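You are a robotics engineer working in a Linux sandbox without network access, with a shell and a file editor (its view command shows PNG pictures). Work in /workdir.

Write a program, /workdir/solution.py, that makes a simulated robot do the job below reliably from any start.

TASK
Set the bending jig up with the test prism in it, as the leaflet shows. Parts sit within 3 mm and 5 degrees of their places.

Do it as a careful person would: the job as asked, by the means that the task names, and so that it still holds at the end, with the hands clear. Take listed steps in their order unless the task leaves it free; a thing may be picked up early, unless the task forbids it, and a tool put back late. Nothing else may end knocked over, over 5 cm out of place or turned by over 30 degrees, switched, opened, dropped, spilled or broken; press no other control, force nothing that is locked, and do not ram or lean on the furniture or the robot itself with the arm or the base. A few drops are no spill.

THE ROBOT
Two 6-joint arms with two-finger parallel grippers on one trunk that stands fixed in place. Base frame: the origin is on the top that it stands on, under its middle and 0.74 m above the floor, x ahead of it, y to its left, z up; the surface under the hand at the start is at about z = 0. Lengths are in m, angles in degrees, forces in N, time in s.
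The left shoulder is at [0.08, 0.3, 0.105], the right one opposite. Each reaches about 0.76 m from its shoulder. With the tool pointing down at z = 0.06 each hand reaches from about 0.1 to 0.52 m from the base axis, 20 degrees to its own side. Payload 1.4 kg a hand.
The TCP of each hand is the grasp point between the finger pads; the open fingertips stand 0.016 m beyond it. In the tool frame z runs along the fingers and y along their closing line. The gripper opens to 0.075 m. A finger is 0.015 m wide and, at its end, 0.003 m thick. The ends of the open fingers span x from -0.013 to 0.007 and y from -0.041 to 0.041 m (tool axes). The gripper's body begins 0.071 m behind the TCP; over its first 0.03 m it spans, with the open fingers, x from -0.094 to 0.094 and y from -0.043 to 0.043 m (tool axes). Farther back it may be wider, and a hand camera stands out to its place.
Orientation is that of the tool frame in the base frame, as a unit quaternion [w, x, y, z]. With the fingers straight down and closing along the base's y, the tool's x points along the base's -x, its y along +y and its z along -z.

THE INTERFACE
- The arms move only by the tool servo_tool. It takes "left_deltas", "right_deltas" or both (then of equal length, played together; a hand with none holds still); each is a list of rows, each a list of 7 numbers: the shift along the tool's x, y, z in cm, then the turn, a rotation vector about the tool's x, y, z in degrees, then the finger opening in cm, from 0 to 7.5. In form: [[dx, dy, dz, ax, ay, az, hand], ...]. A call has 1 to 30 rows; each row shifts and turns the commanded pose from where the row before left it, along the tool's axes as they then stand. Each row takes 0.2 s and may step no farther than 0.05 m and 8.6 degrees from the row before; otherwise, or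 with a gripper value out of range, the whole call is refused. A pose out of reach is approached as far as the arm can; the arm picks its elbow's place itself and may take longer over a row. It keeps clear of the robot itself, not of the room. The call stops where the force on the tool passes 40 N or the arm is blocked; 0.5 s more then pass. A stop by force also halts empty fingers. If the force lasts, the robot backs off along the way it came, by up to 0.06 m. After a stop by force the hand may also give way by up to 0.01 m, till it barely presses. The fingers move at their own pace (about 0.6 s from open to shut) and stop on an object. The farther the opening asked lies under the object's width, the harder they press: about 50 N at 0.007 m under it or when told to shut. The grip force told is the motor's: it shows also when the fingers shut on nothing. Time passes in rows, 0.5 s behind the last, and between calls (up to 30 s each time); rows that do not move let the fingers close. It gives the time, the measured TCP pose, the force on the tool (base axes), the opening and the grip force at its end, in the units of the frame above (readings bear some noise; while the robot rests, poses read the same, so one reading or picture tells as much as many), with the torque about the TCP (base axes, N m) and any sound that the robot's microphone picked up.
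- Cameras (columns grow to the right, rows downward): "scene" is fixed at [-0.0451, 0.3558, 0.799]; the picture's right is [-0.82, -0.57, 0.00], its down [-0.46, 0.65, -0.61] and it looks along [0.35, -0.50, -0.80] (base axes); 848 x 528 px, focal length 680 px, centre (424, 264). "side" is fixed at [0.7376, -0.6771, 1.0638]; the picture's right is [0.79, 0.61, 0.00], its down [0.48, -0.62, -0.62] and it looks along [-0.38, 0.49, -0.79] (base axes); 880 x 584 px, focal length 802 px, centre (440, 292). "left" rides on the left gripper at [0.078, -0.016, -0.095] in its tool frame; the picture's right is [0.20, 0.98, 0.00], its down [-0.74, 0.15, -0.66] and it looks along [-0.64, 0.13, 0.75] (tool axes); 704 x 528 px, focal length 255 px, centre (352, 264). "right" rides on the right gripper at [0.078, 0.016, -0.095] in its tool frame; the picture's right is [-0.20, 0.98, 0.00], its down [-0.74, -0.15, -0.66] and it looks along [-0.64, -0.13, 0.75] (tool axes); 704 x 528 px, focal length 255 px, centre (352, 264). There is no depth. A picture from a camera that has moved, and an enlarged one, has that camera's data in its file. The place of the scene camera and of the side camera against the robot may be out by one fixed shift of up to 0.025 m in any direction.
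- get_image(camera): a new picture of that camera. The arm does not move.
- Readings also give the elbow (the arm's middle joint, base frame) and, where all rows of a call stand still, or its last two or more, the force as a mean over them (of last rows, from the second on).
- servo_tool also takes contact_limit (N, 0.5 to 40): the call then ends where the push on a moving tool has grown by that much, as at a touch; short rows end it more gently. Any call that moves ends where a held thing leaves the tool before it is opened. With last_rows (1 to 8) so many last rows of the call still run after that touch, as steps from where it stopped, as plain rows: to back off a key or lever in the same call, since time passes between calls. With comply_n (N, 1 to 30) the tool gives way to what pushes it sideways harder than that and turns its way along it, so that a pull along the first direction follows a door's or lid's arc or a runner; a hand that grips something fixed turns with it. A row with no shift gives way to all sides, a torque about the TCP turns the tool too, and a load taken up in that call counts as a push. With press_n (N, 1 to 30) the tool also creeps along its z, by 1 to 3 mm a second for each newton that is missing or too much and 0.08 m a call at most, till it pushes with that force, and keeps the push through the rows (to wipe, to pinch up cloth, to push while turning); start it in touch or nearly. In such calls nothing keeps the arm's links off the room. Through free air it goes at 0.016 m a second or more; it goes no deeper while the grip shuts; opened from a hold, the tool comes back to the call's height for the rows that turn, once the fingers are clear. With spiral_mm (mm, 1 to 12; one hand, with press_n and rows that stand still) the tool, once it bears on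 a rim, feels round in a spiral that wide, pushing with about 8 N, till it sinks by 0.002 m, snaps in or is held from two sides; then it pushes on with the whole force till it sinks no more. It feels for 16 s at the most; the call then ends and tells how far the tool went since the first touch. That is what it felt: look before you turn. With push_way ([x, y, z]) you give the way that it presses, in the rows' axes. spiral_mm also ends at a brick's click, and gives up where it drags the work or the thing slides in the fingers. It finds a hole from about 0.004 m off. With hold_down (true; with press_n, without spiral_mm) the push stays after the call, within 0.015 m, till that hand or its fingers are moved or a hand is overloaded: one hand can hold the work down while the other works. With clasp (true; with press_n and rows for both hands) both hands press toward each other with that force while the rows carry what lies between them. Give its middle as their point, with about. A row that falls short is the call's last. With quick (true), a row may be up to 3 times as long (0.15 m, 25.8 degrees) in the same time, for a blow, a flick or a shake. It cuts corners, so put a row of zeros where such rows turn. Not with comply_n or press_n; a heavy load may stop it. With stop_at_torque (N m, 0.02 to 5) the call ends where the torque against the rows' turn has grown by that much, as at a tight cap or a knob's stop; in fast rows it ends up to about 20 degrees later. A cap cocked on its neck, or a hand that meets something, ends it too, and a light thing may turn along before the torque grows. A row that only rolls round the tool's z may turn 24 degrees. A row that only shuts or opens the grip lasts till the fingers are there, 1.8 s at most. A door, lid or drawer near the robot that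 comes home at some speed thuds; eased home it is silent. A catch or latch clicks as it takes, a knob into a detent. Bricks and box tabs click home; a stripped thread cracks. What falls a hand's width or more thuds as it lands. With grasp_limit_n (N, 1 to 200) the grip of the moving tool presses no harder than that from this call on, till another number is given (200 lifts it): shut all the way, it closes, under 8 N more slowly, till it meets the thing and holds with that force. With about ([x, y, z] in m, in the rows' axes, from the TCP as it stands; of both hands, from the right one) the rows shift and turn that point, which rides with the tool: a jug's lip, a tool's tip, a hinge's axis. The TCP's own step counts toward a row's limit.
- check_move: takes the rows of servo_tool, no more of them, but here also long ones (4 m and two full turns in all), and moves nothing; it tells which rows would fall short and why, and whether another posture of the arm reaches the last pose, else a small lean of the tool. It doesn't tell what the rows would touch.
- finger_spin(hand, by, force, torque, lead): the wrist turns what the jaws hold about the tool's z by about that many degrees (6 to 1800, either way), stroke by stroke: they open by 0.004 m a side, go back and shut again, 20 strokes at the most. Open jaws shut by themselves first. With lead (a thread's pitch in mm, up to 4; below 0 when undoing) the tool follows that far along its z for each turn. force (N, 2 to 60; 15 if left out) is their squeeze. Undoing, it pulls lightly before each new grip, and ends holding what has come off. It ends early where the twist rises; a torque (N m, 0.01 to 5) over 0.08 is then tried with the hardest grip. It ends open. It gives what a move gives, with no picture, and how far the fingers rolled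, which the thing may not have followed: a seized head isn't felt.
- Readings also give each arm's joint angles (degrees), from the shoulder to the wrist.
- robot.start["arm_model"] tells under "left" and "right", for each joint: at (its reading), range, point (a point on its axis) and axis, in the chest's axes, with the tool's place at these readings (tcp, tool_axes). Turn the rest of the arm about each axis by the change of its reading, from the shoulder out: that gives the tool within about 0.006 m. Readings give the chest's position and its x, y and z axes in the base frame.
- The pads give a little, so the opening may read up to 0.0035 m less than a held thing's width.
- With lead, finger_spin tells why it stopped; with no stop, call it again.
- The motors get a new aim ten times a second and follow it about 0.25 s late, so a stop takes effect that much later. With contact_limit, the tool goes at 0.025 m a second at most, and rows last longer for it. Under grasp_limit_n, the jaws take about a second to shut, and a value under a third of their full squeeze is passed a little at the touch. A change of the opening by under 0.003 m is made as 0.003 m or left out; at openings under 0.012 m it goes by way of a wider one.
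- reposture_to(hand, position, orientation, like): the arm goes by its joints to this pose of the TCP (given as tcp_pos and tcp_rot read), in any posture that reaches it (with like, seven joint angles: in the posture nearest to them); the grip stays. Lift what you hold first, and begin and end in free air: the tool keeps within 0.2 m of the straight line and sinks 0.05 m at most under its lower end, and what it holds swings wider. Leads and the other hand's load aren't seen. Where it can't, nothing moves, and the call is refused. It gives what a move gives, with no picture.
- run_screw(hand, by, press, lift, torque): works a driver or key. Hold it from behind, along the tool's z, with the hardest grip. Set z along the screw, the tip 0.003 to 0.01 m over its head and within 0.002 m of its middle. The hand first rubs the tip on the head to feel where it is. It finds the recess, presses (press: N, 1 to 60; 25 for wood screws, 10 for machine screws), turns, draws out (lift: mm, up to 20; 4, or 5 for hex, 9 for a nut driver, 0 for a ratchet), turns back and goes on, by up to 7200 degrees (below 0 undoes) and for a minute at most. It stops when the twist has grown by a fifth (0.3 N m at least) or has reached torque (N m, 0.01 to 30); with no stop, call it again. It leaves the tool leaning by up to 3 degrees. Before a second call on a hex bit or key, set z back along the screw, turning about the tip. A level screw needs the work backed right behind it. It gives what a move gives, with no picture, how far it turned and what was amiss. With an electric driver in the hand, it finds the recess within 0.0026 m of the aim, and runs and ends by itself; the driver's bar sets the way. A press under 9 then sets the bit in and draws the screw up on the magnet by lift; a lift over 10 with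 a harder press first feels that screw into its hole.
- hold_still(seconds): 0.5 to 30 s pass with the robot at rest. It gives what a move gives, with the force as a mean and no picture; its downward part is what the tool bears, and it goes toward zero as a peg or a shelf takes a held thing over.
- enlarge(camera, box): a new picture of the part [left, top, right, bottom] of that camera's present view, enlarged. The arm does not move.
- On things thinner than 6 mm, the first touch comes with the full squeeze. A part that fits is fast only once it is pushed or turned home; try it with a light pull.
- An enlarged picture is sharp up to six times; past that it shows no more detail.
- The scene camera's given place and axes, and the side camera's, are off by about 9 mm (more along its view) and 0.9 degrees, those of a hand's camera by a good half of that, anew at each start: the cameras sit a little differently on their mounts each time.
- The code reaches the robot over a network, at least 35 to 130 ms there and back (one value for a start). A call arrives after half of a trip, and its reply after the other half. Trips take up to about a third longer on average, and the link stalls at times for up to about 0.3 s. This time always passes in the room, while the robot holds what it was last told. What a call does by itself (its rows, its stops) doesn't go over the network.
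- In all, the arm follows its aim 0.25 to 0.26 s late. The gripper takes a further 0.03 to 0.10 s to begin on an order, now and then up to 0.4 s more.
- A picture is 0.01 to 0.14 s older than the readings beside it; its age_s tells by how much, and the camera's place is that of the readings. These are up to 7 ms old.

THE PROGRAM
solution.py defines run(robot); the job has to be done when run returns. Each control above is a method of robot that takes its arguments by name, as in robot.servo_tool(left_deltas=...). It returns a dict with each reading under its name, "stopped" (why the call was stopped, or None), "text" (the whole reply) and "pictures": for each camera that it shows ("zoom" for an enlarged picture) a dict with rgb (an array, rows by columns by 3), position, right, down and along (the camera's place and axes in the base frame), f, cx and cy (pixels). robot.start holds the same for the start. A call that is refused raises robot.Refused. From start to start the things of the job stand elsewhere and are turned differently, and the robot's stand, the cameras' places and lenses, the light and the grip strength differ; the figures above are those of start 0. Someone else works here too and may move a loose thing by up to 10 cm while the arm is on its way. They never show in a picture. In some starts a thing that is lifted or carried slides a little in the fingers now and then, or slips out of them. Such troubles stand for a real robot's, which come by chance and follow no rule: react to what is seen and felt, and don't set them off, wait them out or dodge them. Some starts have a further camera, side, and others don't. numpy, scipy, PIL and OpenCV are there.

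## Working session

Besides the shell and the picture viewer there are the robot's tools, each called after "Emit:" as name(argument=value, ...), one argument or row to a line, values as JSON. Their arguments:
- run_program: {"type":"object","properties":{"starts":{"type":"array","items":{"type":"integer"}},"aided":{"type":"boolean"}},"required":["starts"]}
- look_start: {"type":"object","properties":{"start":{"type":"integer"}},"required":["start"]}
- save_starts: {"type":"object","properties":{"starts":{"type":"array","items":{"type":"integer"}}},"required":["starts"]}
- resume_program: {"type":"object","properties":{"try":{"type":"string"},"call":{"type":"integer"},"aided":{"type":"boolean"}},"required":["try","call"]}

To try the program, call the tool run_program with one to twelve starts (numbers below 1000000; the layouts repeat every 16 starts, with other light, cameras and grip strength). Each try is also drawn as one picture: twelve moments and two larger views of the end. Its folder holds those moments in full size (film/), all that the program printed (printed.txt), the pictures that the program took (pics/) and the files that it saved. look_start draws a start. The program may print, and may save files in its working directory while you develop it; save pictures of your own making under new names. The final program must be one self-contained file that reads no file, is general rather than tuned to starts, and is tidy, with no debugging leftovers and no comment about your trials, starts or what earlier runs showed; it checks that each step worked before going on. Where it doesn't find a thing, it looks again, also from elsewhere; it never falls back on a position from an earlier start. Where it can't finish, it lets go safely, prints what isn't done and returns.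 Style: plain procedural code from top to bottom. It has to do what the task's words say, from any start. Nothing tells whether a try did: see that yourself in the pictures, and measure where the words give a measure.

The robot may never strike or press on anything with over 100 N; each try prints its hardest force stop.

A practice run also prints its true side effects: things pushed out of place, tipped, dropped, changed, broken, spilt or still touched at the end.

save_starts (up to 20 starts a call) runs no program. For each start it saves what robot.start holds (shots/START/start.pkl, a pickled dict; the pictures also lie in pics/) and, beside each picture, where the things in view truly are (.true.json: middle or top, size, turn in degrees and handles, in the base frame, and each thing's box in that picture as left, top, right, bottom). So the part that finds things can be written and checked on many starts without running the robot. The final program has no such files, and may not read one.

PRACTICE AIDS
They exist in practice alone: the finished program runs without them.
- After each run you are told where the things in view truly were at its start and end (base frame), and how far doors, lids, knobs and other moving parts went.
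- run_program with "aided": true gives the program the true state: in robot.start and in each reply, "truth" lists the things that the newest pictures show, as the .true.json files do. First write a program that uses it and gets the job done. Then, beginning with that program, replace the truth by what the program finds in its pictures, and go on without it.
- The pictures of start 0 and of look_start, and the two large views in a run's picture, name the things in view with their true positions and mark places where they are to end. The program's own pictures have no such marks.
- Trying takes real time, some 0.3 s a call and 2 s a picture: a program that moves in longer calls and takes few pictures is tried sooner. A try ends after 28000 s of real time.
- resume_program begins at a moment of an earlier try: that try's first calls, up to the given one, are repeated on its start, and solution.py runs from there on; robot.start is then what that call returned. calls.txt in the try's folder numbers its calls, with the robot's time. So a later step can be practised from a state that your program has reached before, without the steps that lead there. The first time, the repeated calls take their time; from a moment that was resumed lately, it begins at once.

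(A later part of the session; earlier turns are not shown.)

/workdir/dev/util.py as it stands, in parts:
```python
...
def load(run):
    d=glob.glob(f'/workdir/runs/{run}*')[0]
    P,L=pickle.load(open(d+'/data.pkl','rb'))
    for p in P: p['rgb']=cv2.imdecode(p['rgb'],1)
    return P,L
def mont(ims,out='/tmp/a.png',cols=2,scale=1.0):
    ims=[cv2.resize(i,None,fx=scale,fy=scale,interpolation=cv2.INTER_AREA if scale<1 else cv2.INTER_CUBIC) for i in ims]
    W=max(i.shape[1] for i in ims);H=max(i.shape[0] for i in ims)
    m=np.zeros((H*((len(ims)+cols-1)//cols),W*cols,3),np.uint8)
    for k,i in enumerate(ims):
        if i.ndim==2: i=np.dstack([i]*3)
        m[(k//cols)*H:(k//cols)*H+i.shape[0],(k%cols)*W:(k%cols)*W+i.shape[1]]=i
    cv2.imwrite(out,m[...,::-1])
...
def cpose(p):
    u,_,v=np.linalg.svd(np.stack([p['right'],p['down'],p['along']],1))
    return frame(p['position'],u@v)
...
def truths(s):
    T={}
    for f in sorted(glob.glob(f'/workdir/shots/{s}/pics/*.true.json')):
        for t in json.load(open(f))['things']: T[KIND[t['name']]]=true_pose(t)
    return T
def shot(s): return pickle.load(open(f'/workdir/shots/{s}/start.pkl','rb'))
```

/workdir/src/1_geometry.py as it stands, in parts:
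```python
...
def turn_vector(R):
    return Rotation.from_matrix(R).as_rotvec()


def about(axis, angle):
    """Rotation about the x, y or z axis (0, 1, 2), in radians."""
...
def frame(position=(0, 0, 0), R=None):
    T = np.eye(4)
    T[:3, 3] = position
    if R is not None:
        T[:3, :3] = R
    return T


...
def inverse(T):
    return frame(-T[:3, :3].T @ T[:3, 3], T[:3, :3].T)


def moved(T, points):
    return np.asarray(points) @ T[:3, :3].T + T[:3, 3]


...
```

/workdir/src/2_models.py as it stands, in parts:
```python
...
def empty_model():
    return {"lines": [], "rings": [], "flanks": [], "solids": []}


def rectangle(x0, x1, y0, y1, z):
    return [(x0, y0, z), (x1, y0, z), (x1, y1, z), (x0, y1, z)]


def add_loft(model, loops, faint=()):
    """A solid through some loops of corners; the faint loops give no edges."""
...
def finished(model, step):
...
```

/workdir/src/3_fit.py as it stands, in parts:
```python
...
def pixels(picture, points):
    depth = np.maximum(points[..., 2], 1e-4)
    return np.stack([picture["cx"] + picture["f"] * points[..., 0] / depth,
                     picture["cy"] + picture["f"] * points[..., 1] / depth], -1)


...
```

View /tmp/a.png

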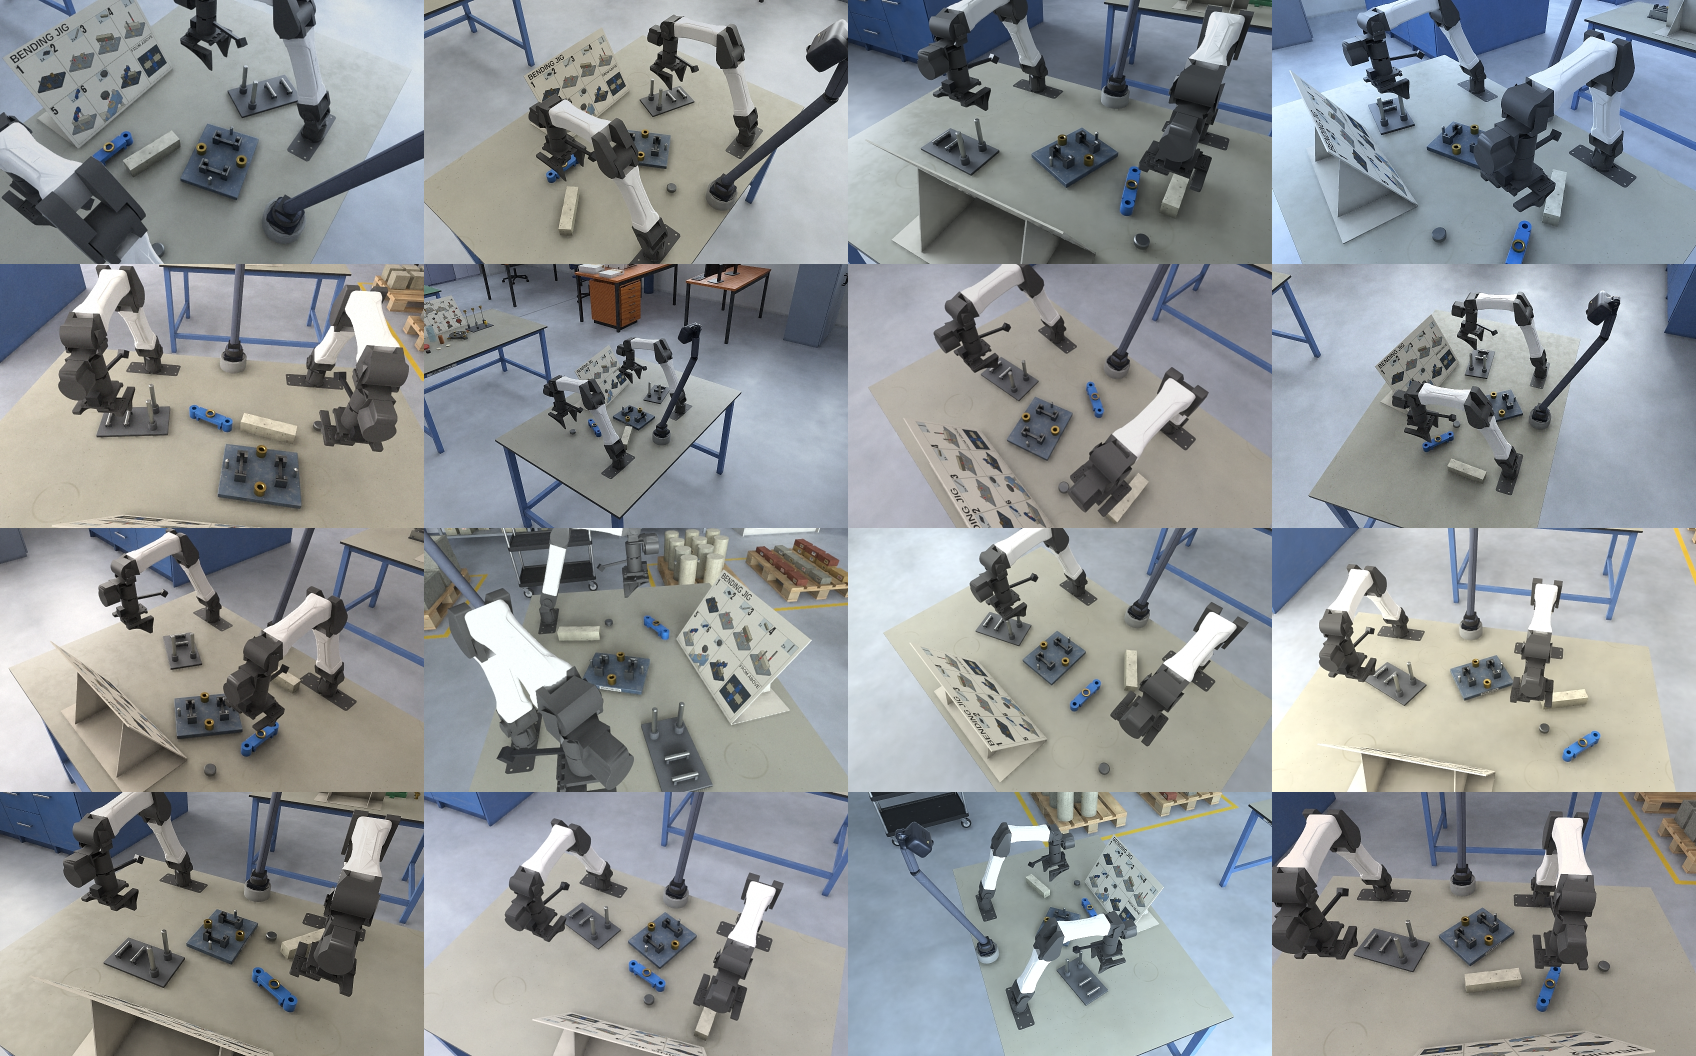

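```bash
cd /workdir; cat > /tmp/c.py <<'E'
exec(open('dev/util.py').read())
REG=pickle.load(open('dev/reg.pkl','rb'))
ims=[]
for s in range(16):
    T=truths(s)
    if 'leaflet' not in T: print(s,'none'); continue
    L=inverse(T['leaflet']); print(s,T['leaflet'][:2,3],{k:(moved(L,T[k][:3,3])[:2]/MM).round().astype(int).tolist() for k in T if k in('base','board','prism','crosshead','pad')})
for s,cam in((3,'scene'),(9,'scene'),(8,'scene'),(0,'side'),(14,'scene'),(1,'side'),(0,'scene')):
    T=truths(s); p=shot(s)['pictures'][cam]; C=cpose(p)
    if 'leaflet' not in T or len(ims)==4: continue
    k=max(('base','board'),key=lambda k:REG[s,cam,k][1]); L=frame(REG[s,cam,k][0][:3,3]-T[k][:3,3])@T['leaflet']
    im=p['rgb'].copy()
    for loop,col in(([(-210,-96.5,0),(210,-96.5,0),(210,36,265),(-210,36,265)],(255,0,0)),(rectangle(-210,210,-96.5,96.5,0),(0,255,0))):
        cv2.polylines(im,[pixels(p,moved(inverse(C)@L,np.array(loop)*MM)).astype(np.int32)],True,col)
    ims.append(im)
mont(ims,'/tmp/a.png',2,0.8)
E
rm /tmp/a.png; python3 /tmp/c.py
```

```text
0 [ 0.68 -0.07] {'base': [1, -449], 'prism': [-101, -289], 'crosshead': [-165, -186], 'pad': [-294, -476], 'board': [284, -419]}
1 [ 0.69 -0.03] {'base': [-41, -351], 'prism': [-413, -324], 'crosshead': [-294, -181], 'pad': [-131, -540], 'board': [251, -269]}
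2 [ 0.7  -0.01] {'base': [-27, -355], 'prism': [-320, -352], 'crosshead': [-217, -296], 'pad': [-288, -164], 'board': [290, -214]}
3 [ 0.65 -0.14] {'base': [-72, -334], 'prism': [-403, -402], 'crosshead': [-465, -218], 'pad': [-326, -96], 'board': [239, -199]}
4 [0.73 0.  ] {'base': [-112, -237], 'prism': [-140, -391], 'crosshead': [34, -421], 'pad': [-295, -422], 'board': [267, -399]}
5 [ 0.58 -0.17] {'base': [-166, -309], 'prism': [-373, -361], 'crosshead': [-363, -152], 'pad': [-442, -56], 'board': [148, -334]}
6 [0.68 0.06] {'base': [75, -268], 'prism': [-288, -316], 'crosshead': [32, -493], 'pad': [-139, -191], 'board': [335, -308]}
7 [ 0.62 -0.06] {'base': [35, -417], 'prism': [-337, -468], 'crosshead': [-271, -283], 'pad': [-150, -302], 'board': [262, -196]}
8 [ 0.7 -0. ] {'base': [-124, -244], 'prism': [-163, -547], 'crosshead': [-304, -296], 'pad': [-284, -114], 'board': [201, -399]}
9 none
10 [ 0.73 -0.08] {'base': [16, -332], 'prism': [-233, -496], 'crosshead': [-188, -298], 'pad': [-399, -161], 'board': [278, -273]}
11 [0.72 0.01] {'base': [-84, -470], 'prism': [-398, -414], 'crosshead': [-464, -234], 'pad': [-341, -279], 'board': [231, -379]}
12 [0.7  0.06] {'base': [20, -427], 'prism': [-238, -466], 'crosshead': [-175, -263], 'pad': [-129, -467], 'board': [205, -240]}
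13 [0.66 0.12] {'base': [-8, -454], 'prism': [-210, -200], 'crosshead': [10, -283], 'pad': [-19, -200], 'board': [274, -453]}
14 [0.71 0.08] {'base': [21, -356], 'prism': [-271, -344], 'crosshead': [-4, -175], 'pad': [-209, -142], 'board': [337, -390]}
15 [0.69 0.18] {'base': [38, -455], 'prism': [8, -263], 'crosshead': [-149, -226], 'pad': [-334, -283], 'board': [315, -426]}
```

View /tmp/a.png

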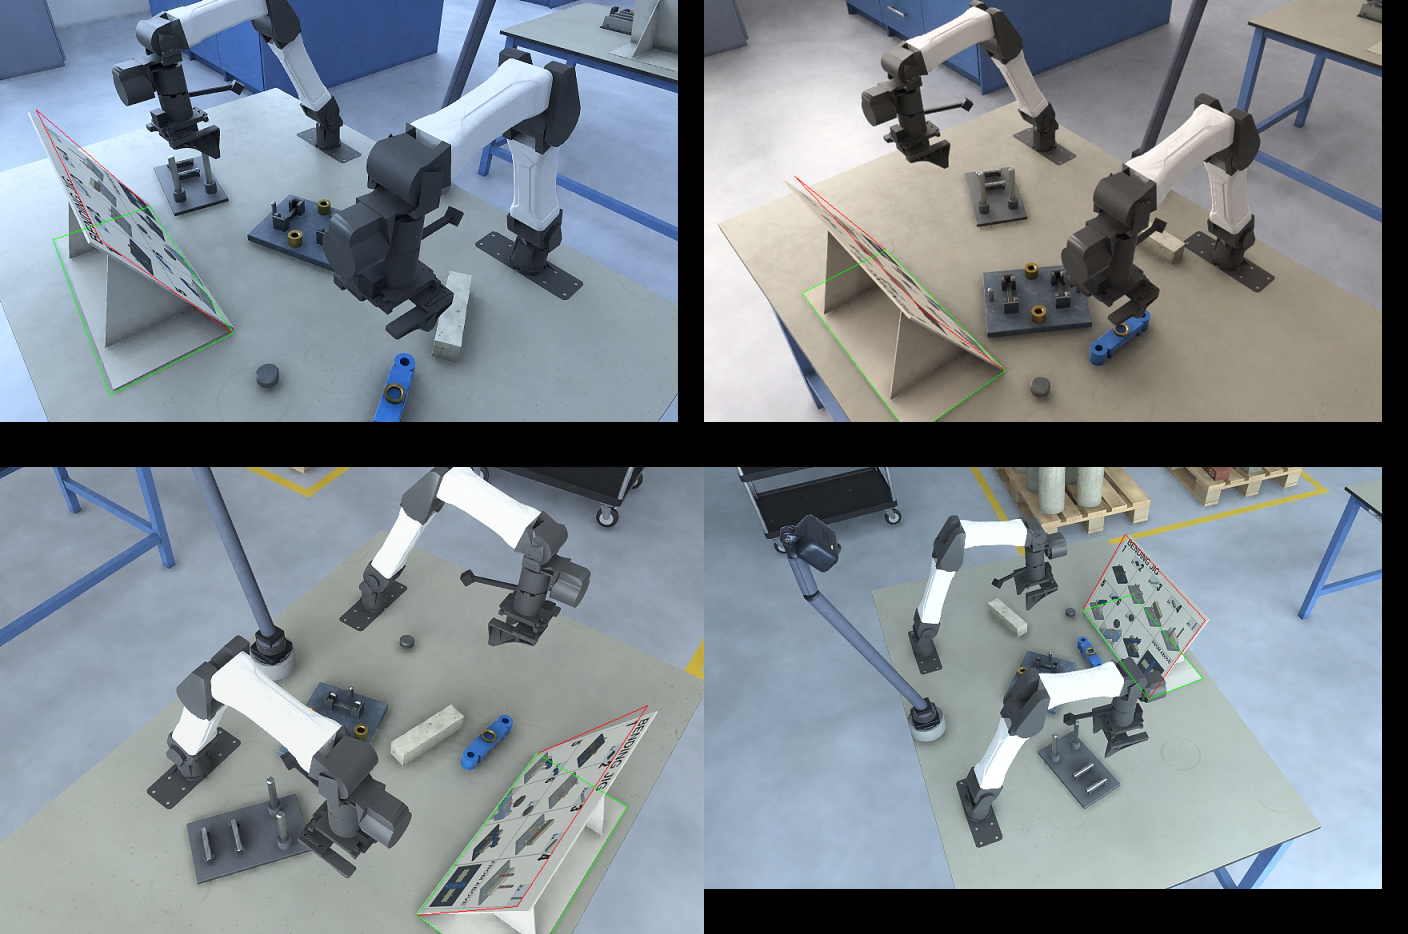

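```bash
cd /workdir; cat > /tmp/c.py <<'E'
exec(open('dev/util.py').read())
REG=pickle.load(open('dev/reg.pkl','rb'))
m=empty_model()
F=frame((0,-.0965,.004),about(0,60*DEG))
add_loft(m,[moved(F,MM*np.array(rectangle(-210,210,0,300,z)))/MM for z in(-4,0)],faint=[0]); finished(m,4)
ims=[]
for s,cam in((0,'scene'),(0,'side'),(6,'side'),(13,'side'),(10,'side'),(12,'side'),(4,'side'),(3,'side')):
    T=truths(s); p=shot(s)['pictures'][cam]; C=cpose(p)
    k=max(('base','board'),key=lambda k:REG[s,cam,k][1]); L=frame(REG[s,cam,k][0][:3,3]-T[k][:3,3])@T['leaflet']
    P,sc,n=fit([(p,C,[])],m,L,(.015,.03),(12,8,5,3,2))
    D=inverse(L)@P; print(s,cam,round(sc,2),D[:3,3]/MM,turn_vector(D[:3,:3])/DEG)
    u,v=np.meshgrid(np.arange(-220,220),np.arange(310,-10,-1)); px=pixels(p,moved(inverse(C)@P@F,np.stack([u,v,0*u],-1)*MM)).astype(np.float32)-.5
    ims.append(cv2.remap(p['rgb'],px[...,0],px[...,1],cv2.INTER_CUBIC))
mont(ims[:6],'/tmp/a.png',3,1)
E
rm /tmp/a.png; python3 /tmp/c.py
```

```text
0 scene 0.59 [  4.97  15.33 -18.29] [0.59 0.22 0.18]
0 side 0.76 [ 2.96 -0.75  5.22] [-0.02 -1.04 -0.15]
6 side 0.57 [ -7.72   4.33 -13.31] [-1.25 -1.15  0.21]
13 side 0.67 [ -3.32  10.74 -21.75] [ 0.57 -0.09 -0.15]
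10 side 0.55 [  2.45  13.45 -15.6 ] [0.59 1.01 0.14]
12 side 0.78 [ 1.44 -1.15  4.43] [-0.01 -0.07 -0.25]
4 side 0.44 [  4.64   4.51 -12.3 ] [1.   0.26 1.51]
3 side 0.57 [ 2.67  2.44 -0.81] [ 0.18 -0.67  0.03]
```

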